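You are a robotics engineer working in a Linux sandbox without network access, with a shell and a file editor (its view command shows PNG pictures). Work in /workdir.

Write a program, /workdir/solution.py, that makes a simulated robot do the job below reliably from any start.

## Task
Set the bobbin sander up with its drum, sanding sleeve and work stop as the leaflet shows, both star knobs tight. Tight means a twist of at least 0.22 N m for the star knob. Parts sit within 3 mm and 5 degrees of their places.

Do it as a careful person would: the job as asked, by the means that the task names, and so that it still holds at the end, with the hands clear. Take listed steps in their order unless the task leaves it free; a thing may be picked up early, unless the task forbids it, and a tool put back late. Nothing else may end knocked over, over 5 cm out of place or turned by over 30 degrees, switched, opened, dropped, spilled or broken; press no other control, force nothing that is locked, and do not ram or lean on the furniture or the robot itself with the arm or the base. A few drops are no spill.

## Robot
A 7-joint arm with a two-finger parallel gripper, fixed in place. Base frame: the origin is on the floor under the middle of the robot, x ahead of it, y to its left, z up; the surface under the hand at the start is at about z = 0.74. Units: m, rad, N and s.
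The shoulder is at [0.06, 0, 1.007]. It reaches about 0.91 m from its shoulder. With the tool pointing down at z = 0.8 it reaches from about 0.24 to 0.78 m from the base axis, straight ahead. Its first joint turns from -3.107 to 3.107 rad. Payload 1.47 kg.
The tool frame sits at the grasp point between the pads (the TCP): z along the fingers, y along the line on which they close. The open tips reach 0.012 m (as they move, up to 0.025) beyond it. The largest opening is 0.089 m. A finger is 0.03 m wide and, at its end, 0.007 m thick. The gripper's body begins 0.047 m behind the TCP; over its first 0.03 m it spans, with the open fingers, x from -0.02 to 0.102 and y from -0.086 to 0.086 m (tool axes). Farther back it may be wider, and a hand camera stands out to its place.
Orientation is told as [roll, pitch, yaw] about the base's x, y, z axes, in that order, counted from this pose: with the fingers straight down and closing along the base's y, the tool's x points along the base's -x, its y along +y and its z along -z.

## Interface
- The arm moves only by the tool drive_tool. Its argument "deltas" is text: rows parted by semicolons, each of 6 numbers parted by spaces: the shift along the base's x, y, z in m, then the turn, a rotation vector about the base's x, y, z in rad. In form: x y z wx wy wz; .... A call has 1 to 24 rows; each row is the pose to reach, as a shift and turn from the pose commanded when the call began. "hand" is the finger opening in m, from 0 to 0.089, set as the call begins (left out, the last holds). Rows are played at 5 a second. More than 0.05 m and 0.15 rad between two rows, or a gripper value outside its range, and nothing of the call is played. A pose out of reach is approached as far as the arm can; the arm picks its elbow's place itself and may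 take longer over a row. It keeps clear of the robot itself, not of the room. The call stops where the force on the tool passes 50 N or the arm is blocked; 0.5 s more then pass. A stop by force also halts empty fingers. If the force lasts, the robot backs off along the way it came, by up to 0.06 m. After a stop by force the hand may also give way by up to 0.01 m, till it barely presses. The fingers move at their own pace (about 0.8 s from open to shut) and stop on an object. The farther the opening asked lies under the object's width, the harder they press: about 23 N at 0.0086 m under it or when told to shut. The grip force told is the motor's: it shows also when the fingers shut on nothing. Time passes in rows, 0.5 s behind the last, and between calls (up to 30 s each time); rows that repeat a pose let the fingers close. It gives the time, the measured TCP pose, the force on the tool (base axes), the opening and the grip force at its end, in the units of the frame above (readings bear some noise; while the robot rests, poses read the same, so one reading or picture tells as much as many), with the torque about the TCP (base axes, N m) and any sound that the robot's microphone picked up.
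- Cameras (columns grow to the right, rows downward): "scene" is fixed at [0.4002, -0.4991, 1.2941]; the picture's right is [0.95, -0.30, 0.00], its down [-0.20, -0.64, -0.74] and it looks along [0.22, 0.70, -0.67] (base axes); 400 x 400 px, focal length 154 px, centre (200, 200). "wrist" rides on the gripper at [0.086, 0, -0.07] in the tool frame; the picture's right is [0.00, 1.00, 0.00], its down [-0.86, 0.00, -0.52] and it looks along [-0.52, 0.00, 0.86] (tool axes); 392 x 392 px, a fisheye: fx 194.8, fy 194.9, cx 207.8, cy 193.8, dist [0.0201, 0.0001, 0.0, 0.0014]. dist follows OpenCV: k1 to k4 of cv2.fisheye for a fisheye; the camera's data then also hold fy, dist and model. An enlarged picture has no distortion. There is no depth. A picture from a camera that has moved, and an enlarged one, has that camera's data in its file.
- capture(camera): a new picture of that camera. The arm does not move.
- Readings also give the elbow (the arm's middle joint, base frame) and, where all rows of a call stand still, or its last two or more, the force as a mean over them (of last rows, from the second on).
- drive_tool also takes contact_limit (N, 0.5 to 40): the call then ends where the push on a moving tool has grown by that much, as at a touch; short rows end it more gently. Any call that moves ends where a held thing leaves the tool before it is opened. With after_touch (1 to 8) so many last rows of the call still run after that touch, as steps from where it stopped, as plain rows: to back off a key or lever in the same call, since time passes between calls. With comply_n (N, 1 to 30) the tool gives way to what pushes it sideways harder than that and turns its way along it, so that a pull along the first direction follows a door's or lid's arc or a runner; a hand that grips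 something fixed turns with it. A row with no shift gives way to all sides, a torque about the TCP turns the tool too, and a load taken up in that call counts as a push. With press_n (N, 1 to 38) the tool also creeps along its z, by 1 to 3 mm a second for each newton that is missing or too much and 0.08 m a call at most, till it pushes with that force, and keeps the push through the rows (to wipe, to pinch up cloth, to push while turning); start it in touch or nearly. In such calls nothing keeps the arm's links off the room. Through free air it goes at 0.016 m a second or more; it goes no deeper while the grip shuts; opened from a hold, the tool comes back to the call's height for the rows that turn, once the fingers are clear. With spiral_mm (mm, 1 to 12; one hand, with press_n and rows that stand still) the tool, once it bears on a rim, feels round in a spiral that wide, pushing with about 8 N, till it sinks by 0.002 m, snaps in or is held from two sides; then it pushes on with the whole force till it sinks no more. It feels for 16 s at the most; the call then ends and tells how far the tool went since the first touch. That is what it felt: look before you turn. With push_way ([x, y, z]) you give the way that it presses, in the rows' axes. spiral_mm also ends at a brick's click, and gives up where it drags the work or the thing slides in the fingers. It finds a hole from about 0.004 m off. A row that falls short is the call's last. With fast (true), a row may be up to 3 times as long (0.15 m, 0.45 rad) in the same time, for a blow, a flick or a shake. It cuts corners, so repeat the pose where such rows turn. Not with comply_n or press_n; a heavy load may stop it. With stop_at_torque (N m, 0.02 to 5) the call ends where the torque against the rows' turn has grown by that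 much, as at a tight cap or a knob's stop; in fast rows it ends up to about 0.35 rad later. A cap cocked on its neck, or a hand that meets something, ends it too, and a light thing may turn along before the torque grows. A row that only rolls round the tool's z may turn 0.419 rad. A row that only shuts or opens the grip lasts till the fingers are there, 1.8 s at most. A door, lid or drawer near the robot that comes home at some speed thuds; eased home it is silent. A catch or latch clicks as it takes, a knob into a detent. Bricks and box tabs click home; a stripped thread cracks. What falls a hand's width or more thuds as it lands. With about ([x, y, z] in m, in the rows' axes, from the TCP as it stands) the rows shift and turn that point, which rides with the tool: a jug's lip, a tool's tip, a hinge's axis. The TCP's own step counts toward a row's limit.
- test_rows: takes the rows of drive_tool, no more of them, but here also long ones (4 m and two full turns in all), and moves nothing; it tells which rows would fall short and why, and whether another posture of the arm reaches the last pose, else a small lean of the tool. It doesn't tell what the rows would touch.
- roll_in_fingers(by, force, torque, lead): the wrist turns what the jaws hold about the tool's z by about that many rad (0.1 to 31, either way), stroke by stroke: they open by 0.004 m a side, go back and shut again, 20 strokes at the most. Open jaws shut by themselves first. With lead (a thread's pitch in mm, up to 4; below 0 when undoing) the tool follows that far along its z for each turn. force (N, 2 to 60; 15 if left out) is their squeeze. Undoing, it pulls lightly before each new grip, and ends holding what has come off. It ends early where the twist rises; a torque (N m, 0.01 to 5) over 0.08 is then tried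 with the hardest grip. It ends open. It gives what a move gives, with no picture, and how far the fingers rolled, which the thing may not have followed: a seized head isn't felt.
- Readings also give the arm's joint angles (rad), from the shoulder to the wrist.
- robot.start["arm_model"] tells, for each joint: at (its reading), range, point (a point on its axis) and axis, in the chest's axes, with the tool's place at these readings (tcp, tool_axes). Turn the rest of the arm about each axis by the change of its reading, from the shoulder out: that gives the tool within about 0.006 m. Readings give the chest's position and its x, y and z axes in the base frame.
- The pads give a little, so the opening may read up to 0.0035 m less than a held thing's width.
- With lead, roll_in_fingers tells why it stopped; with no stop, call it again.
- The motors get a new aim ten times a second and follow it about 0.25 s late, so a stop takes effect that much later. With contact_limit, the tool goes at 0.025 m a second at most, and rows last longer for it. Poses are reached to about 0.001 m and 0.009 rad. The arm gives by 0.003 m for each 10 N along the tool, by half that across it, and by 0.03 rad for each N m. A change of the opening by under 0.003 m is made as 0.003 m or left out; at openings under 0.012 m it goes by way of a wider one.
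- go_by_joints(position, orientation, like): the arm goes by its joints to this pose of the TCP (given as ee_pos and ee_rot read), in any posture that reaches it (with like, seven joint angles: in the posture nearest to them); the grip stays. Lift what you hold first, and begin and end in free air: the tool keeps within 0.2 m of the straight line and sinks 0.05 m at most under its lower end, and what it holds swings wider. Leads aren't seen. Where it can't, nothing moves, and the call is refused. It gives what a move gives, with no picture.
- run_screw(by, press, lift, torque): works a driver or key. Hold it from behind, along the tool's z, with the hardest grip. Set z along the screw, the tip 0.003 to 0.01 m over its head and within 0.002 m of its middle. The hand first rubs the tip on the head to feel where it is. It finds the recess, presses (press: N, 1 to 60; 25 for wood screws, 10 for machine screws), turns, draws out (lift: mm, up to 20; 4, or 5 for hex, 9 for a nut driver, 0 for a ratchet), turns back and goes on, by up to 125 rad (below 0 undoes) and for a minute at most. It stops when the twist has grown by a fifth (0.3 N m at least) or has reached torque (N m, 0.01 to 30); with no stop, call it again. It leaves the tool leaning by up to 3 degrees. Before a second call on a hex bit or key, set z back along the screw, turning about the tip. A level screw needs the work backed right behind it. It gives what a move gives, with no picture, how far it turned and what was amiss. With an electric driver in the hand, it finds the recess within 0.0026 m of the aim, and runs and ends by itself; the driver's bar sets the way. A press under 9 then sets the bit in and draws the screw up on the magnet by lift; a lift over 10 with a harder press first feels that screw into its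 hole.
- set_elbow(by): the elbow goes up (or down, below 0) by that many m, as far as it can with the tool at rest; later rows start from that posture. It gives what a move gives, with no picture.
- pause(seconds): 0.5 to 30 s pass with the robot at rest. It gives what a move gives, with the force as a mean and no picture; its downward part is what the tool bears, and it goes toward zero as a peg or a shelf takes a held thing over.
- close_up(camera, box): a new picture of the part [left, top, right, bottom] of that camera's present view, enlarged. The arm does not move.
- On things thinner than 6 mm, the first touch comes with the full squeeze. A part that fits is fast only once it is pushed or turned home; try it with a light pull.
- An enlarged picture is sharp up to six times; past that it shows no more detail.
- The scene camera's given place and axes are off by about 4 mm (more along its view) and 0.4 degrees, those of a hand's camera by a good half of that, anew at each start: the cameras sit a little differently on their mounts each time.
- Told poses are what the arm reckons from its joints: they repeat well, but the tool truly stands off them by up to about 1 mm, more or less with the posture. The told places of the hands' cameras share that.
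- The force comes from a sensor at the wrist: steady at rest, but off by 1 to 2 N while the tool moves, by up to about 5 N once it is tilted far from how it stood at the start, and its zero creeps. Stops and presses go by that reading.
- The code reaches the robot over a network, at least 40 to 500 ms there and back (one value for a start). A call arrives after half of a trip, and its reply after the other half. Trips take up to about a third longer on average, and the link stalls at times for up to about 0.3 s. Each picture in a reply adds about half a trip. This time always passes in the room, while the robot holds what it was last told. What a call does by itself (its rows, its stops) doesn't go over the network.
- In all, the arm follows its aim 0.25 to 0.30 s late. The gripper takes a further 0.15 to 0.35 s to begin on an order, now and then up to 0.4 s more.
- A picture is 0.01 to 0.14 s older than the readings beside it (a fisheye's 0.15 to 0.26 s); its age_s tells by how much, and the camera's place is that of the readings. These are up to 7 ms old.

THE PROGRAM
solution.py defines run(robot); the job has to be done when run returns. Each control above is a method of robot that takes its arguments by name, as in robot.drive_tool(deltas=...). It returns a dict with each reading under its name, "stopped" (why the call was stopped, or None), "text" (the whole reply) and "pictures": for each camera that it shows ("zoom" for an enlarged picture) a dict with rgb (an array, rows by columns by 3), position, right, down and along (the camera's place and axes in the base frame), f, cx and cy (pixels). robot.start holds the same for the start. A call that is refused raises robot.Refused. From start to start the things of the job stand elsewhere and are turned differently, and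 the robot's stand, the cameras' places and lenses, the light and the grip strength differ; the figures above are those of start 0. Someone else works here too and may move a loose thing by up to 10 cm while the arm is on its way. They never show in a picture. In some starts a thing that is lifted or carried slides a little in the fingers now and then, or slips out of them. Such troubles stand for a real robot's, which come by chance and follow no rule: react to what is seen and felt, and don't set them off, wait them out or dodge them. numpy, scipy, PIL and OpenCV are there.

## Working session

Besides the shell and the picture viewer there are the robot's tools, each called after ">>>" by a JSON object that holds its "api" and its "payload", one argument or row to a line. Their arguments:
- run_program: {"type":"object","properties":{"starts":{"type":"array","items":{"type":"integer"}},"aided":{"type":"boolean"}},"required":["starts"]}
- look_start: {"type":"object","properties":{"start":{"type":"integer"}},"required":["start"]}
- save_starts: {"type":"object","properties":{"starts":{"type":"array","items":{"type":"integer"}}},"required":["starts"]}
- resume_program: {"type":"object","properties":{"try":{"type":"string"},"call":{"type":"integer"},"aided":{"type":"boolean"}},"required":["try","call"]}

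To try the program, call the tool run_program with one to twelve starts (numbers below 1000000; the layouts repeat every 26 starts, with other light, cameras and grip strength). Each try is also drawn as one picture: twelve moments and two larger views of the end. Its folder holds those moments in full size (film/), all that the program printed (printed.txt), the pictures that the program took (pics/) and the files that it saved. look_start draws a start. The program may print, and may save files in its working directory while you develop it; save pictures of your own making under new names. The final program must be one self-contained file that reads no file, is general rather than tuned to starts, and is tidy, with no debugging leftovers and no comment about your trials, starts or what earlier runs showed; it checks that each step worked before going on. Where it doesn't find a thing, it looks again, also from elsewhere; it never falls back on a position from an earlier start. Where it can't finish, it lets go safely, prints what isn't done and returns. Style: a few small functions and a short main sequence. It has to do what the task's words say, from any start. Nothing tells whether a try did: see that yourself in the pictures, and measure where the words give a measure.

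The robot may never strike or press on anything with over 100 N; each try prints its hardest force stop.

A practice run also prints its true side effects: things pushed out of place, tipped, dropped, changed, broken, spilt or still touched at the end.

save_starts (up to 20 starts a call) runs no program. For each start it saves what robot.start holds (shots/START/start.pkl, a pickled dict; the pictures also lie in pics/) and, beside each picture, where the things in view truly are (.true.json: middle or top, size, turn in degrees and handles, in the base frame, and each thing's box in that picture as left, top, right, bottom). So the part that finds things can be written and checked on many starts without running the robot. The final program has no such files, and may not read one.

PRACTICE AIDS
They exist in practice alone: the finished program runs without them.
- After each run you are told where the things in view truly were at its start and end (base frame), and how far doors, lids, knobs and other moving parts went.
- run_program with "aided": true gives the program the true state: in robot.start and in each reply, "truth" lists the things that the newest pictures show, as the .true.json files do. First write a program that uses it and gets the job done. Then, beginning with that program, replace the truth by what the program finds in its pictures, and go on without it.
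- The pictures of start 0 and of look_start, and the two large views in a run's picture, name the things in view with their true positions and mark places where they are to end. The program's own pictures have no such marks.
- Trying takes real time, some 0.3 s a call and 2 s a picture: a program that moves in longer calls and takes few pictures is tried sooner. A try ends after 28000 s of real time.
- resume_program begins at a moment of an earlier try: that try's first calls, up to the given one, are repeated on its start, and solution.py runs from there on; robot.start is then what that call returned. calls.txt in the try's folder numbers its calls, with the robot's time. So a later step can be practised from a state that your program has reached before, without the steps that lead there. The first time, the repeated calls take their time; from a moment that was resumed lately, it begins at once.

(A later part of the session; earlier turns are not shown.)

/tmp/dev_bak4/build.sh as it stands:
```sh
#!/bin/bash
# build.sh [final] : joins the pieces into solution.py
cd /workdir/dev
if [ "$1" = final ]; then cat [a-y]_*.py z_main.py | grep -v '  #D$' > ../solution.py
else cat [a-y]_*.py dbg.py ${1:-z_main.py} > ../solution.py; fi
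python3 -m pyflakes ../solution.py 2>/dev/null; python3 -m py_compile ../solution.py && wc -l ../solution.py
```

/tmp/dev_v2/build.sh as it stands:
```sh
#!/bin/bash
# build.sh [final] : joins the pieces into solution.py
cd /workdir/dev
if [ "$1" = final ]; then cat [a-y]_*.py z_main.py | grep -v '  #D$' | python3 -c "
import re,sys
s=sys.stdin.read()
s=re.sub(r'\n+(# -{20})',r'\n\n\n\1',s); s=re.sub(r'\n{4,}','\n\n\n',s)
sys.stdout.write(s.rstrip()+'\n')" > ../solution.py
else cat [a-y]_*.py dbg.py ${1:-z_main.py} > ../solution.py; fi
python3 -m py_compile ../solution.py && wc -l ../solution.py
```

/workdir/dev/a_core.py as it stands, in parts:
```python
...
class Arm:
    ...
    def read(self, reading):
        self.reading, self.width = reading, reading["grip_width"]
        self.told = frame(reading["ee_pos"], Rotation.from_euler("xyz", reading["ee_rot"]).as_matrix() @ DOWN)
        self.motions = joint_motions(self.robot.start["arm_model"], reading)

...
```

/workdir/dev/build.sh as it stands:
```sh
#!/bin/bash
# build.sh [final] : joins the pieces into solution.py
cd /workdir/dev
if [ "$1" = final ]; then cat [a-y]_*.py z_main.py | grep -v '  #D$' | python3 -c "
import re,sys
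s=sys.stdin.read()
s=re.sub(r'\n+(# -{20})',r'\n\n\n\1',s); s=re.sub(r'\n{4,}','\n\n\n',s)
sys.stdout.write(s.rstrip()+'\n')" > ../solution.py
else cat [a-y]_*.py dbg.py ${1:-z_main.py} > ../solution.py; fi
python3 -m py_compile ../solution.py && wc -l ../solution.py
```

```bash
cd /workdir; cat dev/a_core.py dev/e_moves.py
```

```text
"""Sets up the bobbin sander in the leaflet's order, guided by the wrist camera and the force sensor.

The arm finds the sander and calibrates itself on the plate's corner screws. Each part is then found by its colour
and outline, gripped, measured in the fingers, lowered over its post by feel and checked on its seat; the knobs are
screwed down to a set twist. After a mishap the step starts again from a fresh look.
"""
from collections import namedtuple
from contextlib import suppress
from functools import lru_cache
from itertools import product

import cv2
import numpy as np
from scipy.optimize import least_squares
from scipy.spatial.transform import Rotation

TABLE_Z = 0.74
SHOULDER = np.array([0.06, 0.0, 1.007])
DOWN = np.diag([-1.0, 1.0, -1.0])
UP = np.array([0.0, 0.0, 1.0])
OPEN = 0.089


class Trouble(Exception):
    """A step did not work out."""


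# A picture that shows too little can also make the arithmetic on it fail.
MISHAPS = (Trouble, ValueError, IndexError, cv2.error)


# ---------------------------------------------------------------- geometry

def frame(position=(0, 0, 0), turn=(0, 0, 0)):
    """A pose as a 4 x 4 matrix, from a position and a rotation vector or matrix."""
    pose = np.eye(4)
    pose[:3, :3] = turn if np.ndim(turn) == 2 else Rotation.from_rotvec(turn).as_matrix()
    pose[:3, 3] = position
    return pose


def apply(pose, points):
    return np.asarray(points, float) @ pose[:3, :3].T + pose[:3, 3]


def apply_all(poses, points):
    return np.einsum("kij,nj->kni", poses[:, :3, :3], points) + poses[:, None, :3, 3]


def inverse(pose):
    return np.linalg.inv(pose)


def shifted(pose, shift):
    return frame(shift) @ pose


def raised(pose, height):
    return shifted(pose, height * UP)


def nudged(pose, change):
    """A pose shifted and turned about its own origin by six numbers in the room's axes."""
    return frame(pose[:3, 3] + change[:3], Rotation.from_rotvec(change[3:]).as_matrix() @ pose[:3, :3])


def turn_between(start, goal):
    return Rotation.from_matrix(goal[:3, :3] @ start[:3, :3].T).as_rotvec()


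def distance(one, other):
    return np.linalg.norm(one[:3, 3] - other[:3, 3])


def wrap(angle):
    return (angle + np.pi) % (2 * np.pi) - np.pi


def bearing(point):
    return np.arctan2(point[1] - SHOULDER[1], point[0] - SHOULDER[0])


def hand_pose(position, facing, lean=0.0, roll=0.0):
    """The tool pointing down with its camera on the side `facing`; the fingers lean to that side."""
    return frame(position, Rotation.from_euler("xyz", [roll, lean, facing + np.pi]).as_matrix() @ DOWN)


def arm_terms(pose):
    """A hand's pose as the arm has it: radius, bearing, height, facing counted from the bearing, lean and roll."""
    roll, lean, yaw = Rotation.from_matrix(pose[:3, :3] @ DOWN).as_euler("xyz")
    angle = bearing(pose[:3, 3])
    return np.array([np.hypot(*(pose[:2, 3] - SHOULDER[:2])), angle, pose[2, 3], wrap(yaw + np.pi - angle), lean, roll])


def arm_pose(radius, angle, height, facing=0.0, lean=0.0, roll=0.0):
    position = (SHOULDER[0] + radius * np.cos(angle), SHOULDER[1] + radius * np.sin(angle), height)
    return hand_pose(position, angle + facing, lean, roll)


def circle(radius, z=0.0, count=48):
    angles = np.linspace(0, 2 * np.pi, count, endpoint=False)
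    return np.c_[radius * np.cos(angles), radius * np.sin(angles), np.full(count, z)]


def grid(*axes):
    return np.stack(np.meshgrid(*axes, indexing="ij"), -1).reshape(-1, len(axes))


# ---------------------------------------------------------------- the hand's shape, in tool axes

def tip_reach(width):
    """How far the pads reach beyond the TCP; they swing forward on their links as they close."""
    return np.sqrt(0.055 ** 2 - (width / 2 - 0.009) ** 2) - 0.03


def hand_boxes(width):
    """The fingers and the gripper's body as boxes, each given by two corners."""
    tip, half = tip_reach(width), width / 2
    finger = np.array([[[-0.016, half, tip - 0.041], [0.016, half + 0.007, tip]],
                       [[-0.009, half + 0.006, tip - 0.05], [0.009, half + 0.014, tip - 0.007]],
                       [[-0.014, half - 0.001, tip - 0.056], [0.014, half + 0.018, tip - 0.038]],
                       [[-0.014, 0.6 * half + 0.002, -0.06], [0.014, half + 0.018, tip - 0.056]],
                       [[-0.007, half, -0.085], [0.007, 0.06 + 0.3 * width, tip - 0.055]]])
    body = [[[-0.025, -0.053, -0.08], [0.025, 0.053, -0.047]], [[-0.036, -0.053, -0.15], [0.036, 0.053, -0.08]]]
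    return np.concatenate([finger, np.sort(finger * (1, -1, 1), axis=1), body])


@lru_cache(maxsize=64)
def hand_points(*widths):
    """Points on the hand at these openings, on its camera and on the wrist behind it."""
    extras = [[[-0.053, -0.03, -0.12], [-0.03, 0.03, -0.082]], [[0.075, -0.018, -0.092], [0.108, 0.018, -0.057]],
              [[0.03, -0.012, -0.12], [0.08, 0.012, -0.085]], [[-0.042, -0.042, -0.26], [0.042, 0.042, -0.15]]]
    boxes = np.unique(np.concatenate([hand_boxes(width) for width in widths] + [extras]), axis=0)
    points = []
    for low, high in boxes:
        spacing = 0.008 if high[2] > -0.1 else 0.02
        block = grid(*(np.linspace(a, b, int((b - a) / spacing) + 2) for a, b in zip(low, high)))
        points.append(block[np.any((block == low) | (block == high), axis=1)])
    return np.concatenate(points)


def joint_motions(model, reading):
    """For each joint, how a small turn of it shifts and turns all that lies beyond it, in the room's axes."""
    link, motions = frame(reading["chest position"]), []
    for point, axis, at, angle in zip(model["point"], model["axis"], model["at"], reading["joint angles"]):
        way = link[:3, :3] @ axis
        motions.append(np.r_[np.cross(apply(link, point), way), way])
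        link = link @ frame(point, np.multiply(axis, angle - at)) @ inverse(frame(point))
    return np.array(motions)


def corrected(told, motions, zeros):
    """The true pose for one that the arm reckons from joints whose zeros are off."""
    return frame(*np.split(zeros @ motions, 2)) @ told


def wrist_of(pose):
    """Where the wrist joint lies: behind the flange and off the tool's axis, toward the shoulder."""
    flange = apply(pose, (0, 0, -0.247))
    aside = np.cross(pose[:3, 2], np.cross(SHOULDER - flange, pose[:3, 2]))
    return flange + 0.076 * aside / np.linalg.norm(aside)


def arm_points(pose, points):
    """Where these points of the hand lie in the room, along with the underside of the wrist."""
    wrist = wrist_of(pose)
    return np.r_[apply(pose, points), wrist + circle(0.05, -0.035, 16), wrist + circle(0.025, -0.055, 8)]


def reach_margin(pose):
    """By how much the wrist stays short of the arm's full stretch."""
    return 0.6488 - np.linalg.norm(wrist_of(pose) - SHOULDER)


def body_margin(pose):
    """By how much the wrist stays clear of the robot's own body."""
    return np.hypot(*(wrist_of(pose) - SHOULDER)[:2]) - 0.155


def swing_margin(pose):
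    """By how much the tool's axis stays off the posture in which four joints line up and a loaded arm swings."""
    return np.hypot(*(apply(pose, (0, 0, -0.785)) - SHOULDER)[:2]) - 0.1


def within_reach(pose):
    """The pose, drawn toward the shoulder if it is out of reach, and away from it if it is too near."""
    outward = (pose[:3, 3] - SHOULDER) * (1, 1, 0)
    while reach_margin(pose) < 0.004:
        pose = shifted(pose, -0.003 * outward)
    while body_margin(pose) < 0:
        pose = shifted(pose, 0.01 * outward)
    return pose


# ---------------------------------------------------------------- pictures

def lookup(image, pixels):
    """The values of an image at pixel positions of any shape; 0 outside it."""
    count = pixels.size // 2
    flat = np.zeros(((count // 4096 + 1) * 4096, 2), np.float32)
    flat[:count] = pixels.reshape(-1, 2) - 0.5
    values = cv2.remap(image, flat.reshape(-1, 4096, 2), None, cv2.INTER_LINEAR)
    return values.reshape(len(flat), -1)[:count].reshape(pixels.shape[:-1] + image.shape[2:])


class View:
    """A picture of the wrist camera, with the camera's and the hand's poses."""

    def __init__(self, picture, arm):
        self.rgb = picture["rgb"].astype(np.float32)
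        axes = np.array([picture["right"], picture["down"], picture["along"]]).T
        self.told = frame(picture["position"], Rotation.from_matrix(axes).as_matrix())
        self.told_hand, self.motions, self.width = arm.told, arm.motions, arm.width
        self.correct(arm.errors)
        self.focal = np.array([picture["f"], picture.get("fy", picture["f"])])
        self.centre = np.array([picture["cx"], picture["cy"]])
        self.dist = picture["dist"] if picture.get("model") == "fisheye" else None

    def correct(self, errors):
        """Allows for the errors of the joints' seven zeros and of the camera's mount."""
        self.hand = corrected(self.told_hand, self.motions, errors[:7])
        self.pose = corrected(self.told, self.motions, errors[:7]) @ frame(errors[7:10], errors[10:13])

    @property
    def eye(self):
        return self.pose[:3, 3]

    def project(self, points):
        local = (np.asarray(points, float) - self.eye) @ self.pose[:3, :3]
        if self.dist is None:
            return local[..., :2] / np.maximum(local[..., 2:], 1e-4) * self.focal + self.centre
        across = np.hypot(local[..., 0], local[..., 1]) + 1e-12
        angle = np.arctan2(across, local[..., 2])
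        bent = angle * np.polyval([*self.dist[::-1], 1], angle ** 2)
        return local[..., :2] * (bent / across)[..., None] * self.focal + self.centre

    def sample(self, image, points):
        return lookup(image, self.project(points))

    def shows(self, points):
        """Which points lie in the picture and clear of the hand's outline."""
        pixels = self.project(points)
        clear = np.all((pixels > 3) & (pixels < len(self.rgb) - 3), axis=-1)
        if self.dist is not None:
            clear &= np.linalg.norm(pixels - self.centre, axis=-1) < 1.05 * self.focal[0]
        eye = apply(inverse(self.hand), self.eye)
        rays = apply(inverse(self.hand), points) - eye + 1e-12
        for low, high in hand_boxes(self.width):
            near, far = (low - 0.001 - eye) / rays, (high + 0.001 - eye) / rays
            clear &= np.maximum(np.minimum(near, far).max(-1), 0) > np.maximum(near, far).min(-1)
        return clear


# ---------------------------------------------------------------- the arm

class Arm:
    """The robot's controls in terms of poses, with the newest readings. While it holds a part, `load` is that part
    and `hold` the hand's pose in the part's frame."""

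    def __init__(self, robot):
        self.robot = robot
        self.errors = np.zeros(13)
        self.load = self.hold = self.wide = None
        self.asked = OPEN
        self.read(robot.start)

    def read(self, reading):
        self.reading, self.width = reading, reading["grip_width"]
        self.told = frame(reading["ee_pos"], Rotation.from_euler("xyz", reading["ee_rot"]).as_matrix() @ DOWN)
        self.motions = joint_motions(self.robot.start["arm_model"], reading)

    @property
    def pose(self):
        return corrected(self.told, self.motions, self.errors[:7])

    @property
    def position(self):
        return self.pose[:3, 3]

    def call(self, control, **arguments):
        """Runs a control; tells why it was stopped, or None."""
        try:
            self.read(getattr(self.robot, control)(**arguments))
        except self.robot.Refused as refusal:
            raise Trouble(f"the robot refused a call: {refusal}")
        stopped = self.reading["stopped"]
        if self.load and (self.width < self.asked + 0.0012 or "left the tool" in (stopped or "")):
            part, self.load = self.load, None
            raise Trouble(f"the {part.name} slipped out of the fingers")
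        return stopped

    def drive(self, rows, **options):
        text = "; ".join(" ".join(f"{value:.5f}" for value in row) for row in rows)
        return self.call("drive_tool", deltas=text, **options)

    def follow(self, poses, step=0.035, **options):
        """Goes through these poses in straight lines; tells why it stopped short, or None."""
        path, last = [], self.pose
        for pose in poses:
            way = np.r_[pose[:3, 3] - last[:3, 3], turn_between(last, pose)]
            count = int(max(np.linalg.norm(way[:3]) / step, np.linalg.norm(way[3:]) / 0.13)) + 1
            path += [nudged(last, way * (row + 1) / count) for row in range(count)]
            last = pose
        while path:
            here = self.pose
            rows = [np.r_[pose[:3, 3] - here[:3, 3], turn_between(here, pose)] for pose in path[:20]]
            stopped = self.drive(rows, **options)
            if stopped or distance(self.pose, path[len(rows) - 1]) > 0.01:
                return stopped or "it fell short"
            path = path[20:]

    def move(self, goal, **options):
        return self.follow([goal], **options)

    def go_home(self, angle):
        """Goes by the joints to a high pose at this bearing, in the arm's plain posture."""
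        pose = arm_pose(0.42, angle, 1.1, lean=0.35)
        self.call("go_by_joints", position=pose[:3, 3].tolist(), like=[angle, -0.5, 0, 2.2, 0, 1.1, 0],
                  orientation=Rotation.from_matrix(pose[:3, :3] @ DOWN).as_euler("xyz").tolist())

    def set_fingers(self, width):
        self.load, self.asked = None, width
        self.drive([np.zeros(6)] * 6, hand=width)

    def rest(self):
        """Waits until the arm has come to rest."""
        for _ in range(6):
            before = self.pose
            self.call("pause", seconds=0.5)
            if distance(before, self.pose) < 0.00025 and np.linalg.norm(turn_between(before, self.pose)) < 0.0025:
                break

    def look(self):
        self.rest()
        self.wide = View(self.robot.capture(camera="wrist")["pictures"]["wrist"], self)
        return self.wide

    def zoom(self, points):
        """An enlarged picture of what the last look showed around these points."""
        pixels = self.wide.project(points)
        middle, half = (pixels.min(0) + pixels.max(0)) / 2, np.maximum(np.ptp(pixels, axis=0) / 2 + 4, 50)
        box = np.clip(np.r_[middle - half, middle + half], 0, len(self.wide.rgb))
        picture = self.robot.close_up(camera="wrist", box=[int(round(edge)) for edge in box])
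        return View(picture["pictures"]["zoom"], self)




# ---------------------------------------------------------------- keeping clear

FREE_HEIGHT = TABLE_Z + 0.105
CARRY_GAP = 0.02


def widened(heights, gap):
    """A map of heights with all that stands on the table made wider by `gap`."""
    size = 2 * round(gap / CELL) + 1
    return cv2.dilate(heights, cv2.getStructuringElement(cv2.MORPH_ELLIPSE, (size, size)))


def heights_at(heights, points):
    column, row = np.clip(cells(points).astype(int), 0, np.array(MAP_SHAPE[::-1]) - 1).T
    return heights[row, column]


def headroom(heights, points):
    """How far the lowest of these points lies above a map of heights."""
    return (points[:, 2] - heights_at(heights, points)).min()


class Room:
    """Judges poses of the hand by the arm's reach and by the room that they leave to what stands above `floor`."""

    def __init__(self, heights, floor=TABLE_Z):
        self.heights, self.tight = heights, widened(heights, 0.002)
        self.layers = [widened(heights, gap) + gap * (widened(heights, gap) > floor + 0.003)
                       for gap in (0.006, 0.012, 0.02)]

    def strain(self, pose, points):
        """0 for an easy pose, more for an awkward one, and infinite for one that cannot be taken."""
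        outer, inner = reach_margin(pose), body_margin(pose)
        if min(outer, inner) < 0.004 or pose[2, 2] > -0.55:
            return np.inf
        facing, points = arm_terms(pose)[3], arm_points(pose, points)
        if abs(facing) > 2.6 or headroom(self.tight, points) < 0.0005:
            return np.inf
        cramped = sum(cost for cost, layer in zip((2, 1, 0.3), self.layers) if headroom(layer, points) < 0)
        return cramped + 0.2 * facing ** 2 + ramp(outer, 0.02, 0.004) + ramp(inner, 0.075, 0.004)

    def best(self, choices):
        """Of (cost, pose, points, anything more), the one of least cost and strain; None if none can be taken."""
        best, least = None, np.inf
        for choice in sorted(choices, key=lambda choice: choice[0]):
            if choice[0] >= least:
                break
            total = choice[0] + self.strain(*choice[1:3])
            if total < least:
                best, least = choice, total
        return best


def route(start, goal, points, heights, loaded):
    """Poses that lead round the arm's base from start to goal, with the points above the map of heights.
    A `loaded` hand rises no earlier than it has to, and leans less where the arm would swing."""
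    first, last = arm_terms(start), arm_terms(goal)
    count = int(np.linalg.norm((last - first) / (0.018, 0.018 / max(first[0], last[0]), 0.1, 0.1, 0.1, 0.1))) + 2
    routes = []
    for bow in (0, 0.04, 0.08, 0.12) if count > 8 else (0,):
        terms = np.linspace(first, last, count)
        terms[:, 0] -= np.clip(terms[:, 0] - 0.38, 0, bow * np.sqrt(np.abs(np.sin(np.linspace(0, np.pi, count)))))
        if loaded:
            terms[1:-1, 2] = min(first[2], last[2])
            for term in terms[1:]:
                while swing_margin(arm_pose(*term)) < 0:
                    term[4] -= 0.02
        needed = np.array([term[2] - min(0, headroom(heights, arm_points(arm_pose(*term), points))) for term in terms])
        terms[:, 2] = np.max([needed, np.r_[needed[0], needed[:-1]], np.r_[needed[1:], needed[-1]]], axis=0)
        cost = terms[:, 2].mean() + 0.15 * bow
        routes.append((cost, [within_reach(arm_pose(*term)) for term in terms]))
    return min(routes, key=lambda choice: choice[0])[1]


def fly(arm, heights, goal):
    """Lifts and opens the empty hand and takes it to a pose, above the height of all loose parts, since they may
    have been moved. Tells why it stopped short, or None."""
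    poses = route(arm.pose, goal, hand_points(arm.width, OPEN), np.maximum(heights, FREE_HEIGHT), False)
    stopped = arm.width < OPEN - 0.003 and arm.move(poses[0])
    return stopped or arm.follow(poses + [goal], hand=OPEN)


def travel(arm, bench, goal):
    """Takes the hand to a pose in free air. A held part is carried slowly and low, so that it can't fall far, but
    with room to slide. With the hand empty, an arm whose joints have wound up goes by way of its home pose."""
    heights = widened(bench.relief(bench.loose + bench.fitted), 0.016) + (CARRY_GAP if arm.load else 0.012)
    if arm.load:
        points = np.r_[hand_points(arm.width), apply(inverse(arm.hold), arm.load.bulk)]
        stopped = arm.follow(route(arm.pose, goal, points, heights, True) + [goal], contact_limit=10)
    else:
        if max(abs(arm.reading["joint angles"][joint]) for joint in (2, 4)) > 1.1:
            fly(arm, heights, arm_pose(0.45, bearing(arm.position), 1.1, lean=0.7))
            if arm.position[2] > 1.0:
                arm.go_home(bearing(arm.position))
        stopped = fly(arm, heights, goal)
    if stopped:
        raise Trouble(f"the arm stopped on its way: {stopped}")
```

```bash
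cd /workdir; cat dev/c_parts.py dev/d_bench.py dev/dbg.py
```

```text
# ---------------------------------------------------------------- the parts
# A part's frame lies at its middle, with z up as it is fitted.

class Part:
    """A part's look: convex `pieces` give its outline, and `bores` are its holes, each by its two rims.
    It looks the same after a turn by `period` (0 if it is round); `tilts` are the ways it can lie."""

    def __init__(self, name, count, colour, pieces, bores, period=0, tilts=(0,)):
        self.name, self.count, self.colour, self.pieces, self.bores = name, count, colour, pieces, bores
        self.period, self.tilts = period, tilts
        self.points = np.concatenate(pieces)
        self.half = np.abs(self.points).max(0)
        bulk = np.concatenate([self.points * (x, y, 1) for x, y in product((1, 0.66, 0.33, 0), (1, 0.5))])
        self.bulk = bulk[::len(bulk) // 400 * 2 + 1]


def turned(radius, half, chamfer):
    """The edges of a chamfered cylinder."""
    return np.concatenate([circle(radius - inset, side * (half - chamfer + inset), 72)
                           for inset in (0, chamfer) for side in (-1, 1)])


def bore(radius, half, x=0.0):
    return np.array([circle(radius, side * half) + (x, 0, 0) for side in (-1, 1)])


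def star(scale, z):
    """The six-lobed outline of a knob's head."""
    points = circle(1.0, 0.0, 72)
    radius = 0.0186 + 0.0016 * np.cos(6 * np.arctan2(points[:, 1], points[:, 0]))
    return points * (scale * radius)[:, None] + z * UP


def oblong(half_x, half_y, z):
    corners = np.array([[-1, -1], [1, -1], [1, 1], [-1, 1]]) * (half_x, half_y)
    return np.c_[corners, np.full(4, z)]


WASHER = Part("washer", 2, "steel", [turned(0.0266, 0.003, 0.0004)], [bore(0.0068, 0.0026)])
RING = Part("throat ring", 1, "red", [turned(0.0458, 0.004, 0.0008)], [bore(0.029, 0.0032)])
SUNK_RING = Part("throat ring", 1, "red", [circle(0.0467, 0.004)], RING.bores)
DRUM = Part("rubber drum", 1, "black", [turned(0.024, 0.045, 0.0015)], [bore(0.007, 0.0438)], 0, (0, np.pi / 2))
SLEEVE = Part("sanding sleeve", 1, "brown", [turned(0.027, 0.0448, 0.0)], [bore(0.025, 0.0448)], 0, (0, np.pi / 2))
KNOB = Part("star knob", 2, "black",
            [np.r_[star(0.91, 0.0135), star(1, 0.011), star(1, 0.002), star(0.88, -0.001)],
             np.r_[circle(0.0105, -0.0135), circle(0.0105, -0.001)]], [], np.pi / 3,
            (0, 1.1, np.pi / 2, np.pi))
STOP = Part("work stop", 1, "wood", [np.r_[oblong(0.07, 0.019, -0.011), oblong(0.07, 0.019, 0.011)]],
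            [bore(0.0045, 0.011, side * HOLE_SPACING / 2) for side in (-1, 1)], np.pi)


# ---------------------------------------------------------------- fitting a part to a picture

def along_polygon(view, pose, corners, spacing):
    """Points about `spacing` pixels apart on a closed polygon, and its outward normals in the picture."""
    closed = np.r_[corners, corners[:1]]
    run = np.r_[0, np.cumsum(np.linalg.norm(np.diff(view.project(apply(pose, closed)), axis=0), axis=1))]
    marks = np.linspace(0, run[-1], int(np.clip(run[-1] / spacing, 8, 160)), endpoint=False)
    points, ahead = (np.stack([np.interp(at, run, axis) for axis in closed.T], 1) for at in (marks, marks + 0.2))
    way = view.project(apply(pose, ahead)) - view.project(apply(pose, points))
    return points, np.c_[way[:, 1], -way[:, 0]] / (np.linalg.norm(way, axis=1, keepdims=True) + 1e-12)


def depth_in(view, pose, shape, points):
    """How many pixels these points lie within the outline of a convex shape, both in a part's frame."""
    outline = cv2.convexHull(view.project(apply(pose, shape)).astype(np.float32))
    return np.array([cv2.pointPolygonTest(outline, tuple(pixel), True) for pixel in view.project(apply(pose, points))])


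def contour(view, part, pose):
    """The edges that a part in this pose would show: points in its frame, and normals in the picture."""
    spacing = 2 if view.dist is not None else 4
    curves = []
    for piece in part.pieces:
        order = cv2.convexHull(view.project(apply(pose, piece)).astype(np.float32), returnPoints=False)[:, 0]
        points, normals = along_polygon(view, pose, piece[order], spacing)
        free = np.all([(depth_in(view, pose, other, points) < -1) | (other is piece) for other in part.pieces], axis=0)
        curves.append((points[free], normals[free]))
    for rims in part.bores:
        near, far = rims if apply(inverse(pose), view.eye)[2] < 0 else rims[::-1]
        edges = [along_polygon(view, pose, rim, spacing) for rim in (near, far)]
        through = [depth_in(view, pose, other, points) > 0 for other, (points, _) in zip((far, near), edges)]
        if np.concatenate(through).mean() > 0.3:
            curves += [(points[free], normals[free]) for (points, normals), free in zip(edges, through)]
        elif apply(inverse(pose), view.eye)[2] / near[0, 2] > 1.5:
            curves.append(edges[0])
    points, normals = (np.concatenate(column) for column in zip(*curves))
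    keep = view.shows(apply(pose, points))
    return points[keep], normals[keep]


def edge_strength(image, pixels, normals, stride):
    """The colour change across each point, relative to the brightness there."""
    outer, inner = (lookup(image, pixels + side * stride * normals) for side in (1, -1))
    return np.linalg.norm(outer - inner, axis=-1) / (np.linalg.norm(outer + inner, axis=-1) / 2 + 60)


def nearest_edges(image, pixels, normals, reach):
    """How far along each normal the clearest nearby edge lies, in pixels, and how clear it is from 0 to 1."""
    offsets = np.arange(-reach - 0.5, reach + 0.6, 0.5)
    line = pixels[:, None] + normals[:, None] * offsets[:, None]
    slope = np.linalg.norm(lookup(image, line + normals[:, None]) - lookup(image, line - normals[:, None]), axis=-1)
    peaks = (slope[:, 1:-1] >= slope[:, :-2]) & (slope[:, 1:-1] > slope[:, 2:])
    merit = np.sqrt(slope[:, 1:-1]) * peaks * np.exp(-0.5 * (offsets[1:-1] / reach) ** 2)
    best, row = merit.argmax(1) + 1, np.arange(len(pixels))
    offset = offsets[best] + 0.5 * np.clip(summit(*(slope[row, best + k] for k in (-1, 0, 1))), -1, 1)
    clear = ramp(edge_strength(image, pixels + normals * offset[:, None], normals, 1.5), 0.03, 0.12)
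    return offset, clear * peaks.any(1)


def best_match(view, part, poses):
    """Of several nearby poses, the one whose contour lies best on the picture's edges."""
    points, normals = contour(view, part, poses[len(poses) // 2])
    if len(points) < 10:
        return poses[len(poses) // 2]
    stride = 1.2 if view.dist is not None else 2.5
    image = cv2.GaussianBlur(view.rgb, (0, 0), 0.6 * stride)
    pixels = view.project(apply_all(poses, points))
    return poses[np.tanh(edge_strength(image, pixels, normals, stride) / 0.2).mean(1).argmax()]


def refine(view, part, pose, doubt, anchor=None):
    """Fits a pose to the picture's edges. `doubt` tells how far it may be from `anchor`: three shifts and three
    turns in the room's axes. Gives the pose and the share of its contour that lies on edges."""
    anchor = pose if anchor is None else anchor
    image = cv2.GaussianBlur(view.rgb, (0, 0), 0.8)
    for reach in (3, 2, 2, 1.5) if view.dist is not None else (8, 6, 4, 3, 2):
        points, normals = contour(view, part, pose)
        if len(points) < 10:
            return pose, 0.0
        pixels = view.project(apply(pose, points))
        offset, clear = nearest_edges(image, pixels, normals, reach)
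        slopes = np.stack([np.sum((view.project(apply(nudged(pose, 1e-5 * axis), points)) - pixels) * normals, 1)
                           for axis in np.eye(6)], 1) / 1e-5
        strayed = np.r_[pose[:3, 3] - anchor[:3, 3], turn_between(anchor, pose)]
        change = np.zeros(6)
        for _ in range(4):
            weight = 0.3 * clear / (1 + ((offset - slopes @ change) / (0.3 * reach)) ** 2)
            change = np.linalg.solve(slopes.T @ (slopes * weight[:, None]) + np.diag(np.power(doubt, -2.0)),
                                     slopes.T @ (weight * offset) - strayed / np.square(doubt))
        pose = nudged(pose, change)
    return pose, float(np.mean(clear * (np.abs(offset - slopes @ change) < 0.6 * reach)))


# ---------------------------------------------------------------- finding things on the bench

CELL = 0.002
MAP_CORNER = np.array([-0.2, -0.7])
MAP_SHAPE = (850, 700)
SPOTS = grid(*(low + np.arange(0, count, 2) * CELL for low, count in zip(MAP_CORNER, MAP_SHAPE[::-1])), [TABLE_Z])
RACK_HEIGHT = 0.022
BOARD = ([oblong(0.078, 0.0875, 0.012)] + [circle(0.012) + (x, -0.0545, RACK_HEIGHT) for x in (-0.044, 0.044)]
         + [oblong(0.004, 0.042, RACK_HEIGHT) + (x, 0.042, 0) for x in (-0.024, 0.024)])
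LEAFLET_SLOPE = np.array([0.186, 0.0, 0.265])
LEAFLET_HALF = np.array([0.0, 0.21, 0.0])
LOOSE = (RING, STOP, SLEEVE, DRUM, KNOB, WASHER)

Thing = namedtuple("Thing", "part pose")


def cells(points):
    """Where points lie on the maps of the bench, as pixel positions."""
    return (np.asarray(points)[..., :2] - MAP_CORNER) / CELL + 0.5


def paint(image, pixels, value):
    """Fills the convex outline of some pixel positions."""
    outline = cv2.convexHull(np.clip(pixels - 0.5, -5000, 5000).astype(np.float32))
    cv2.fillConvexPoly(image, np.round(outline).astype(np.int32), float(value))


def table_top(views, table):
    """A map of the table top: the outline of the largest stretch of its colour."""
    seen = np.max([view.sample(colour_map(view, table, "table"), SPOTS) * view.shows(SPOTS) for view in views], 0)
    seen = cv2.erode((seen > 0.5).astype(np.uint8).reshape(-1, MAP_SHAPE[0] // 2), np.ones((5, 5), np.uint8))
    labels = cv2.connectedComponents(seen)[1].ravel()
    top = np.zeros(MAP_SHAPE, np.float32)
    paint(top, cells(SPOTS[labels == np.bincount(labels)[1:].argmax() + 1]), 1)
    return top


def leaflet_face(heights, sides):
    """Points on the leaflet, by shares of its slope and of its half width."""
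    return grid(heights, sides) @ [LEAFLET_SLOPE, LEAFLET_HALF]


def find_leaflet(views, table, sander):
    """The pose of the middle of the leaflet's lower edge, which stands somewhere behind the sander."""
    heights, sides = np.linspace(0.04, 0.7, 10), np.linspace(-0.95, 0.95, 15)
    inner = np.r_[leaflet_face([0.03], sides), leaflet_face(heights, [-0.96, 0.96]), leaflet_face([0.2, 0.5], sides)]
    outer = np.r_[leaflet_face([-0.03, -0.1], sides), leaflet_face(heights, [-1.06, 1.06])]
    papers = [colour_map(view, table, "paper") for view in views]
    for view, paper in zip(views, papers):
        paint(paper, view.project(apply(sander, PLATE)), 0)
    best = np.array([0.2, 0.0, 0.0])
    for spans in ((0.1, 0.2, 0.5), (0.02, 0.04, 0.1), (0.005, 0.01, 0.02)):
        tries = best + grid(*(np.linspace(-span, span, 13) for span in spans))
        poses = np.array([sander @ frame((x, y, -PLATE_HEIGHT), yaw * UP) for x, y, yaw in tries])
        score = sum(sign * view.sample(paper, apply_all(poses, points)).sum(1)
                    for view, paper in zip(views, papers) for sign, points in ((1, inner), (-1, outer)))
        best = tries[score.argmax()]
    return poses[score.argmax()]


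def find_board(things):
    """The pose of the parts board, if the ring and the washers are seen at their places on it; else None."""
    rings, washers = ([pose[:2, 3] for part, pose in things if part is kind] for kind in (RING, WASHER))
    if len(rings) + len(washers) < 3:
        return None
    way = rings[0] - np.mean(washers, axis=0)
    if abs(np.hypot(*way) - 0.0975) > 0.008 or abs(np.hypot(*np.subtract(*washers)) - 0.088) > 0.008:
        return None
    return frame((*(rings[0] - 0.44 * way), TABLE_Z), np.arctan2(-way[0], way[1]) * UP)


def rest_turns(part, tilt):
    """The ways in which a part can be turned when it rests on a level surface at this tilt."""
    span = part.period if tilt in (0, np.pi) else 2 * np.pi if part is KNOB else np.pi
    return [Rotation.from_euler("zyz", [part.period / 2 if tilt else 0, tilt, yaw]).as_matrix()
            for yaw in np.arange(0, max(span - 0.01, 0.01), 0.1 if part is STOP else 0.2)]


def outline_score(view, likeness, corners):
    """For each set of corners: the share of its outline that lies on an edge with the part's colour inside."""
    outmost = (view.project(corners) @ circle(1, count=16)[:, :2].T).argmax(1)
    starts = np.take_along_axis(corners, outmost[..., None], 1)
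    marks = view.project(np.linspace(starts, np.roll(starts, -1, 1), 7, axis=2)[:, :, 1::2])
    sides = marks[:, :, -1] - marks[:, :, 0]
    lengths = np.linalg.norm(sides, axis=-1) + 1e-9
    stride = np.maximum(1.5, 0.003 * view.focal[0] / np.linalg.norm(corners[:, 0] - view.eye, axis=1))
    normals = (sides[..., ::-1] * (1, -1) / lengths[..., None] * stride[:, None, None])[:, :, None]
    merit = lookup(likeness, marks - normals) * np.tanh(edge_strength(view.rgb, marks, normals, 1) / 0.12)
    merit *= 1 - 0.4 * lookup(likeness, marks + normals)
    return np.average(merit.mean(2), axis=1, weights=lengths)


def in_sight(view, points, slant=1.2):
    """Which points a wide view shows near and steeply enough for finding a part there."""
    rays = points - view.eye
    return view.shows(points) & (np.hypot(rays[..., 0], rays[..., 1]) < -slant * rays[..., 2])


def along_sight(view, pose, heights):
    """The poses that lie on one line of sight with this one, at the given heights."""
    ray = pose[:3, 3] - view.eye
    return np.array([shifted(pose, ray * (height - pose[2, 3]) / ray[2]) for height in heights])


def best_rest(view, likeness, part, tilt, supports):
    """The pose of a part resting at this tilt that suits the picture best, and its score."""
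    blobs = np.zeros(likeness.shape, np.uint8)
    cv2.drawContours(blobs, cv2.findContours((likeness > 0.4).astype(np.uint8), cv2.RETR_EXTERNAL,
                                             cv2.CHAIN_APPROX_SIMPLE)[0], -1, 1, -1)
    corners, turns = part.points[::max(1, len(part.points) // 50)], rest_turns(part, tilt)
    middles = supports - (part.points @ turns[0][2]).min() * UP
    middles = middles[view.sample(blobs, middles) > 0]
    middles = middles[in_sight(view, middles, 1.0 if tilt else 1.2)]
    best, found = 0.0, None
    for turn in turns:
        spots = middles[view.sample(blobs, middles[:, None] + 0.5 * corners[::3] @ turn.T).mean(1) > 0.8]
        if len(spots):
            scores = outline_score(view, likeness, spots[:, None] + corners @ turn.T)
            if scores.max() > best:
                best, found = scores.max(), frame(spots[scores.argmax()], turn)
    return found, best


def resting_doubt(part, pose, height):
    """How unsure the pose of a resting part is: it may shift and turn on its surface."""
    return np.array([0.004, 0.004, height, 0.003, 0.003, 0.15 if part.period or abs(pose[2, 2]) < 0.95 else 1e-4])


def settle(view, part, pose):
    """Fits a resting part to a picture; a flat one may also lie on pegs or rails."""
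    doubt = resting_doubt(part, pose, 0.004 if part in (WASHER, RING) else 0.0005)
    if part in (WASHER, RING) and view.dist is not None:
        pose = refine(view, part, pose, doubt)[0]
        pose = best_match(view, part, along_sight(view, pose, TABLE_Z + np.arange(0.003, 0.034, 0.002)))
    if part is KNOB:
        pose = refine(view, part, pose, doubt)[0]
        fits = [refine(view, part, pose @ frame(turn=yaw * UP), doubt) for yaw in (-0.35, 0, 0.35)]
        return max(fits, key=lambda fit: fit[1])
    return refine(view, part, pose, doubt)


def likeliest(view, likeness, part, supports):
    """The likeliest pose of a part on one of these spots, standing rather than lying, and whether it is sure."""
    best, found, sure = 0.0, None, False
    for tilt in part.tilts:
        handicap = 0.1 if tilt else 0
        pose, score = best_rest(view, likeness, part, tilt, supports) if best < 1.75 else (None, 0)
        if score >= 0.5:
            pose, quality = settle(view, part, pose)
            L("    spot", part.name, pose[:3, 3], round(pose[2, 2], 2), round(score, 2), round(quality, 2))  #D
            if score + quality - handicap > best:
                best, found = score + quality - handicap, pose
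                sure = bool(quality > 0.45 and score + quality > (1.4 if part is KNOB else 1.15))
    return found, sure


def leaning(views, part, pose):
    """The best fit to these pictures of a part that leans on something."""
    fits = []
    for turn in np.r_[[(0, 0, 0)], circle(0.25, count=8)]:
        fit = nudged(pose, np.r_[0, 0, 0, turn]), 0
        for view in views:
            fit = refine(view, part, fit[0], np.array([0.008, 0.008, 0.008, 0.15, 0.15, 0.15]))
        fits.append(fit)
    return max(fits, key=lambda fit: fit[1])


class Bench:
    """What is known about the table and all that stands on it."""

    def __init__(self, table, sander, views):
        self.table, self.sander = table, sander
        self.top = table_top(views, table)
        self.leaflet = find_leaflet(views, table, sander)
        self.board = None
        self.loose, self.fitted, self.failed_grips = [], [], []

    def supports(self, part):
        """The spots on which a part may rest: on the plate, on the table or, if flat, on the parts board."""
        spots = SPOTS[lookup(self.top, cells(SPOTS)) > 0]
        on_plate = np.all(np.abs(apply(inverse(self.sander), spots)[:, :2]) < PLATE_HALF, axis=1)
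        levels = (0, RACK_HEIGHT) if part in (WASHER, RING) else (0,)
        return np.concatenate([spots[on_plate] + PLATE_HEIGHT * UP] + [spots[~on_plate] + z * UP for z in levels])

    def spot(self, view):
        """The loose parts that a wide view shows."""
        free = np.ones(view.rgb.shape[:2], np.float32)
        for side in np.arange(-1, 1, 0.1):
            paint(free, view.project(apply(self.leaflet, leaflet_face(np.linspace(0.03, 1, 9), [side, side + 0.1]))), 0)
        for part, pose in self.fitted:
            paint(free, view.project(apply(pose, part.points)), 0)
        found = []
        for part in LOOSE:
            likeness, supports = colour_map(view, self.table, part.colour), self.supports(part)
            if part is STOP and self.board is not None:
                paint(likeness, view.project(apply(self.board, BOARD[0])), 0)
            for _ in range(self.left(part)):
                pose, sure = likeliest(view, likeness * free, part, supports)
                if pose is None:
                    break
                paint(free if sure else likeness, view.project(apply(pose, part.points)), 0)
                found += [Thing(part, pose)] * sure
        return found

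    def update(self, view):
        """Takes in what a wide view shows, and gives that; what it does not show is remembered."""
        seen = self.spot(view)
        board = find_board(seen)
        self.board = self.board if board is None else board
        unseen = [old for old in self.loose
                  if not any(new.part is old.part and distance(new.pose, old.pose) < 0.04 for new in seen)]
        known = seen + sorted(unseen, key=lambda thing: in_sight(view, thing.pose[:3, 3]))
        self.loose = [thing for part in LOOSE for thing in [one for one in known if one.part is part][:self.left(part)]]
        return seen

    def left(self, part):
        return part.count - sum(thing.part is part for thing in self.fitted)

    def forget(self, thing):
        self.loose = [other for other in self.loose if other.part is not thing.part
                      or distance(other.pose, thing.pose) > 0.03]

    def others(self, thing):
        """All parts but this one."""
        return [other for other in self.loose + self.fitted if distance(other.pose, thing.pose) > 0.015]

    def clearance(self, things):
        """A map of how far each spot of the bare table lies from its edge and from all that stands on it."""
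        bare = (self.relief(things) < TABLE_Z + 0.001) & (self.top > 0)
        return CELL * cv2.distanceTransform(bare.astype(np.uint8), cv2.DIST_L2, 5)

    def relief(self, things):
        """A map of heights: the table, the sander, the leaflet, the parts board and these things."""
        posts = [circle(radius) + tip for radius, tip in ((0.0065, SPINDLE_TIP), (0.004, STUD_TIP), (0.004, PIN_TIP))]
        shapes = [apply(self.sander, points) for points in [PLATE] + posts]
        shapes += [apply(self.leaflet, leaflet_face([low, low + 0.05], [-1.04, 1.04])) for low in np.arange(0, 1, 0.05)]
        shapes += [apply(self.board, points) for points in BOARD if self.board is not None]
        shapes += [apply(pose, part.points) for part, pose in things]
        heights = np.full(MAP_SHAPE, TABLE_Z, np.float32)
        for points in sorted(shapes, key=lambda points: points[:, 2].max()):
            paint(heights, cells(points), points[:, 2].max())
        return heights


import pickle as _pickle
np.set_printoptions(precision=4,suppress=True,linewidth=200)
_log=open('log.txt','w')
def L(*a):
    print(*a,file=_log,flush=True)
_TN={'washer':'drum washer'}
_ST={'truth':[],'n':0}
def D(tag,part,pose,quality,expected=None,look=None):
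    if look is not None: look.look()
    ts=[t for t in _ST['truth'] or [] if t['name']==_TN.get(part.name,part.name)]
    t=min(ts,key=lambda t:np.linalg.norm(t['centre']-pose[:3,3])) if ts else None
    s=f"    {tag} {part.name} @{_ST['n']} {pose[:3,3]} q={quality:.2f} tilt={np.round(np.degrees(pose[:2,2]),1)}"
    if expected is not None: s+=f" off={np.round(apply(inverse(expected),pose[:3,3])*1000,1)} rot={np.round(np.degrees(Rotation.from_matrix(expected[:3,:3].T@pose[:3,:3]).as_rotvec()),1)}"
    if t: s+=f" | true {t['centre']} tilt {t['tilt']} yaw {t['yaw']} err={np.round((pose[:3,3]-t['centre'])*1000,1)}"
    L(s)
    _pickle.dump(dict(tag=tag,part=part.name,pose=pose,quality=quality,expected=expected,true=t),open('note%03d_%s.pkl'%(_ST['n'],tag),'wb'))
def T(arm):
    load,arm.load=arm.load,None
    arm.rest(); r=arm.robot.capture(camera='scene'); arm.look(); arm.load=load
    for t in (r.get('truth') or [])+(_ST['truth'] or []):
        if t['name'] not in('leaflet','parts board') and (t['tilt']>2 or np.linalg.norm(t['centre'][:2]-arm.position[:2])<0.1): L('    NOTE',t['name'],t['centre'],'tilt',t['tilt'])
def keep(arm,bench):
    _pickle.dump(dict(S=bench.sander,errors=arm.errors,model=arm.robot.start['arm_model'],table=bench.table,leaflet=bench.leaflet,top=bench.top.astype(bool),board=bench.board),open('data.pkl','wb'))
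    L('S',bench.sander[:3,3],np.degrees(np.arctan2(bench.sander[1,0],bench.sander[0,0])),'errors',np.round(arm.errors*1000,1),'board',None if bench.board is None else bench.board[:2,3])
class Spy:
    def __init__(s,robot): s.r=robot; s.start=robot.start; s.Refused=robot.Refused; s.n=0; s.last=robot.start
    def __getattr__(s,name):
        def f(**k):
            s.n+=1; _ST['n']=s.n
            try: r=getattr(s.r,name)(**k)
            except s.Refused as e:
                L(f"  #{s.n} {name} REFUSED {e}"); raise
            if 'ee_pos' in r:
                s.last=r
                kk={a:(round(b,4) if isinstance(b,float) else b) for a,b in k.items() if a not in('deltas','like','orientation','position')}
                if 'deltas' in k: kk['n']=k['deltas'].count(';')+1
                extra=[l for l in r['text'].split('\n') if not l.startswith(('t:','ee_','wrist_f','ft_t','grip_','joint','elbow','chest'))]
                extra=' '.join(extra).replace('the force on the tool changed by as much as was asked; the commanded pose now lies on the row\'s line, as far along as the tool got','CONTACT')
                L(f"  #{s.n} {name[:5]} {kk} t={r['t']} p={r['ee_pos']} r={r['ee_rot']} F={r['wrist_force']} T={r['ft_torque']} w={r['grip_width']} g={r['grip_force']} J={np.round(r['joint angles'],1).tolist()}",extra)
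            elif r.get('pictures'):
                l=s.last
                if name=='capture': _ST['truth']=r.get('truth')
                p=dict(list(r['pictures'].values())[0]); p['rgb']=cv2.imencode('.png',p['rgb'])[1]
                _pickle.dump(dict(reading={a:b for a,b in l.items() if a!='pictures'},truth=r.get('truth'),pic=p,camera=k['camera']),open('pic%03d.pkl'%s.n,'wb'))
                L(f"  #{s.n} {name}")
            return r
        return f
```

```bash
cd /workdir; ls runs/046_start36; cat runs/046_start36/printed.txt; sed -n 340,440p runs/046_start36/calls.txt | cut -c1-220
```

```text
calls.txt
film
film.png
pics
printed.txt
solution.py
Trying again, as the stud's star knob needs another hold.
Trying again, as the stud's star knob needs another hold.
Trying again, as the stud's star knob needs another hold.
Trying again, as the stud's star knob needs another hold.
Trying again, as the stud's star knob needs another hold.
Trying again, as the stud's star knob needs another hold.
Trying again, as the stud's star knob needs another hold.
Trying again, as the stud's star knob needs another hold.
Trying again, as the stud's star knob needs another hold.
Trying again, as the stud's star knob needs another hold.
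Trying again, as the stud's star knob needs another hold.
Trying again, as the stud's star knob needs another hold.
Stopped, as the stud's star knob could not be fitted. Not done: stud's star knob
340 831.7 s drive_tool
341 838.8 s drive_tool
342 840.2 s drive_tool
343 845.0 s drive_tool
344 847.4 s drive_tool
345 848.6 s pause
346 848.9 s capture
347 849.2 s close_up
348 852.0 s drive_tool
349 853.4 s pause
350 853.6 s capture
351 853.9 s close_up
352 859.2 s drive_tool
353 861.6 s drive_tool
354 862.8 s pause
355 864.0 s pause
356 864.2 s capture
357 869.7 s drive_tool
358 871.0 s pause
359 872.2 s pause
360 872.4 s capture
361 873.0 s close_up
362 876.0 s drive_tool
363 878.3 s drive_tool
364 883.2 s drive_tool
365 884.5 s pause
366 885.7 s pause
367 886.0 s capture
368 886.3 s close_up
369 887.4 s drive_tool
370 890.0 s drive_tool
371 891.4 s drive_tool
372 895.9 s drive_tool
373 898.2 s drive_tool
374 900.5 s drive_tool
375 901.9 s drive_tool
376 907.3 s drive_tool
377 909.6 s drive_tool
378 910.9 s pause
379 911.1 s capture
380 911.4 s close_up
381 914.3 s drive_tool
382 915.5 s pause
383 915.8 s capture
384 916.1 s close_up
385 921.7 s drive_tool
386 923.9 s drive_tool
387 925.1 s pause
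388 926.3 s pause
389 926.6 s capture
390 927.5 s close_up
391 930.5 s drive_tool
392 933.1 s drive_tool
393 937.8 s drive_tool
394 939.1 s pause
395 940.3 s pause
396 940.6 s capture
397 940.9 s close_up
398 942.0 s drive_tool
399 944.6 s drive_tool
400 946.0 s drive_tool
401 949.7 s drive_tool
402 951.9 s drive_tool
403 954.3 s drive_tool
404 955.9 s drive_tool
405 960.6 s drive_tool
406 963.0 s drive_tool
407 964.3 s pause
408 965.5 s pause
409 965.7 s capture
410 966.1 s close_up
411 968.7 s drive_tool
412 969.9 s pause
413 970.2 s capture
414 970.5 s close_up
415 976.0 s drive_tool
416 978.1 s drive_tool
417 979.3 s pause
418 980.6 s pause
419 980.8 s capture
420 981.7 s close_up
421 984.6 s drive_tool
422 987.4 s drive_tool
423 992.1 s drive_tool
424 993.4 s pause
425 994.6 s pause
426 994.8 s capture
427 995.2 s close_up
428 996.4 s drive_tool
429 998.9 s drive_tool
430 1000.3 s drive_tool
431 1004.1 s drive_tool
432 1006.4 s drive_tool
433 1008.7 s drive_tool
434 1010.3 s drive_tool
435 1015.6 s drive_tool
436 1018.0 s drive_tool
437 1019.2 s pause
438 1020.5 s pause
439 1020.7 s capture
440 1021.0 s close_up
```

```bash
cd /workdir; echo "RUN='047_start36';DONE=7;COUNT=1" > dev/params.txt; python3 - <<'E'
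import re
s=open('dev/ex6.py').read()
print(s)
E
dev/build.sh ex6.py
```

```text
def restore(robot, run_name, done):
    data=_pickle.load(open('/workdir/runs/'+run_name+'/data.pkl','rb')); B=Bench.__new__(Bench)
    robot = Spy(robot)
    if 'arm_model' not in robot.start: robot.start=dict(robot.start,arm_model=data['model'])
    arm = Arm(robot)
    B.table,B.sander,B.top,B.leaflet,B.loose=data['table'],data['S'],data['top'].astype(np.float32),data['leaflet'],[]
    B.board,B.failed_grips=data.get('board'),[]
    B.fitted=[Thing(s.part,B.sander@s.seat) for s in STEPS[:done]]
    arm.errors=data['errors'] if 'errors' in data else np.r_[np.zeros(7),data['mount'][:3,3],Rotation.from_matrix(data['mount'][:3,:3]).as_rotvec()]; keep(arm,B)
    return arm,B
def run(robot):
    exec(open('/workdir/dev/params.txt').read(),globals())
    arm,bench=restore(robot,RUN,DONE)
    for step in STEPS[DONE:DONE+COUNT]:
        L("STEP",step.name)
        fit(arm,bench,step)

1558 ../solution.py
```

>>> {"api": "resume_program", "payload": {
  "try": "046_start36",
  "call": 406,
  "aided": true
}}

```text
start 36: the program ran to its end; ended at 1775 s after 413 calls; force stops 0; side effects: none; picture: runs/048_start36/film.png
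truly, at the start (base frame, m): drum washer middle [0.048, 0.662, 0.765], turned -39.0 degrees; throat ring middle [0.143, 0.71, 0.766], turned -39.0 degrees; rubber drum middle [0.322, 0.198, 0.785], turned -121.0 degrees; sanding sleeve middle [0.631, 0.413, 0.785], turned -40.0 degrees; drum washer middle [0.117, 0.607, 0.765], turned -39.0 degrees; work stop middle [0.262, 0.334, 0.751], turned -127.0 degrees; star knob middle [0.463, 0.237, 0.753], turned 164.0 degrees; star knob middle [0.76, 0.461, 0.753], turned -45.0 degrees; parts board middle [0.117, 0.677, 0.753], turned -39.0 degrees
truly, at the end (base frame, m): drum washer middle [0.386, 0.541, 0.849], turned -65.0 degrees; throat ring middle [0.385, 0.541, 0.762], turned -54.0 degrees; sanding sleeve middle [0.386, 0.541, 0.801], turned -14.0 degrees; work stop middle [0.314, 0.611, 0.777], turned 135.0 degrees; star knob middle [0.385, 0.541, 0.865], turned 153.0 degrees; star knob middle [0.288, 0.585, 0.801], turned -1.0 degrees; parts board middle [0.117, 0.677, 0.753], turned -39.0 degrees; leaflet middle [0.513, 0.804, 0.873], turned -56.0 degrees
Trying again, as the stud's star knob needs another hold.
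Trying again, as the stud's star knob needs another hold.
Trying again, as the stud's star knob needs another hold.
Trying again, as the stud's star knob needs another hold.
Trying again, as the stud's star knob needs another hold.
Trying again, as the stud's star knob needs another hold.
Trying again, as the stud's star knob needs another hold.
```

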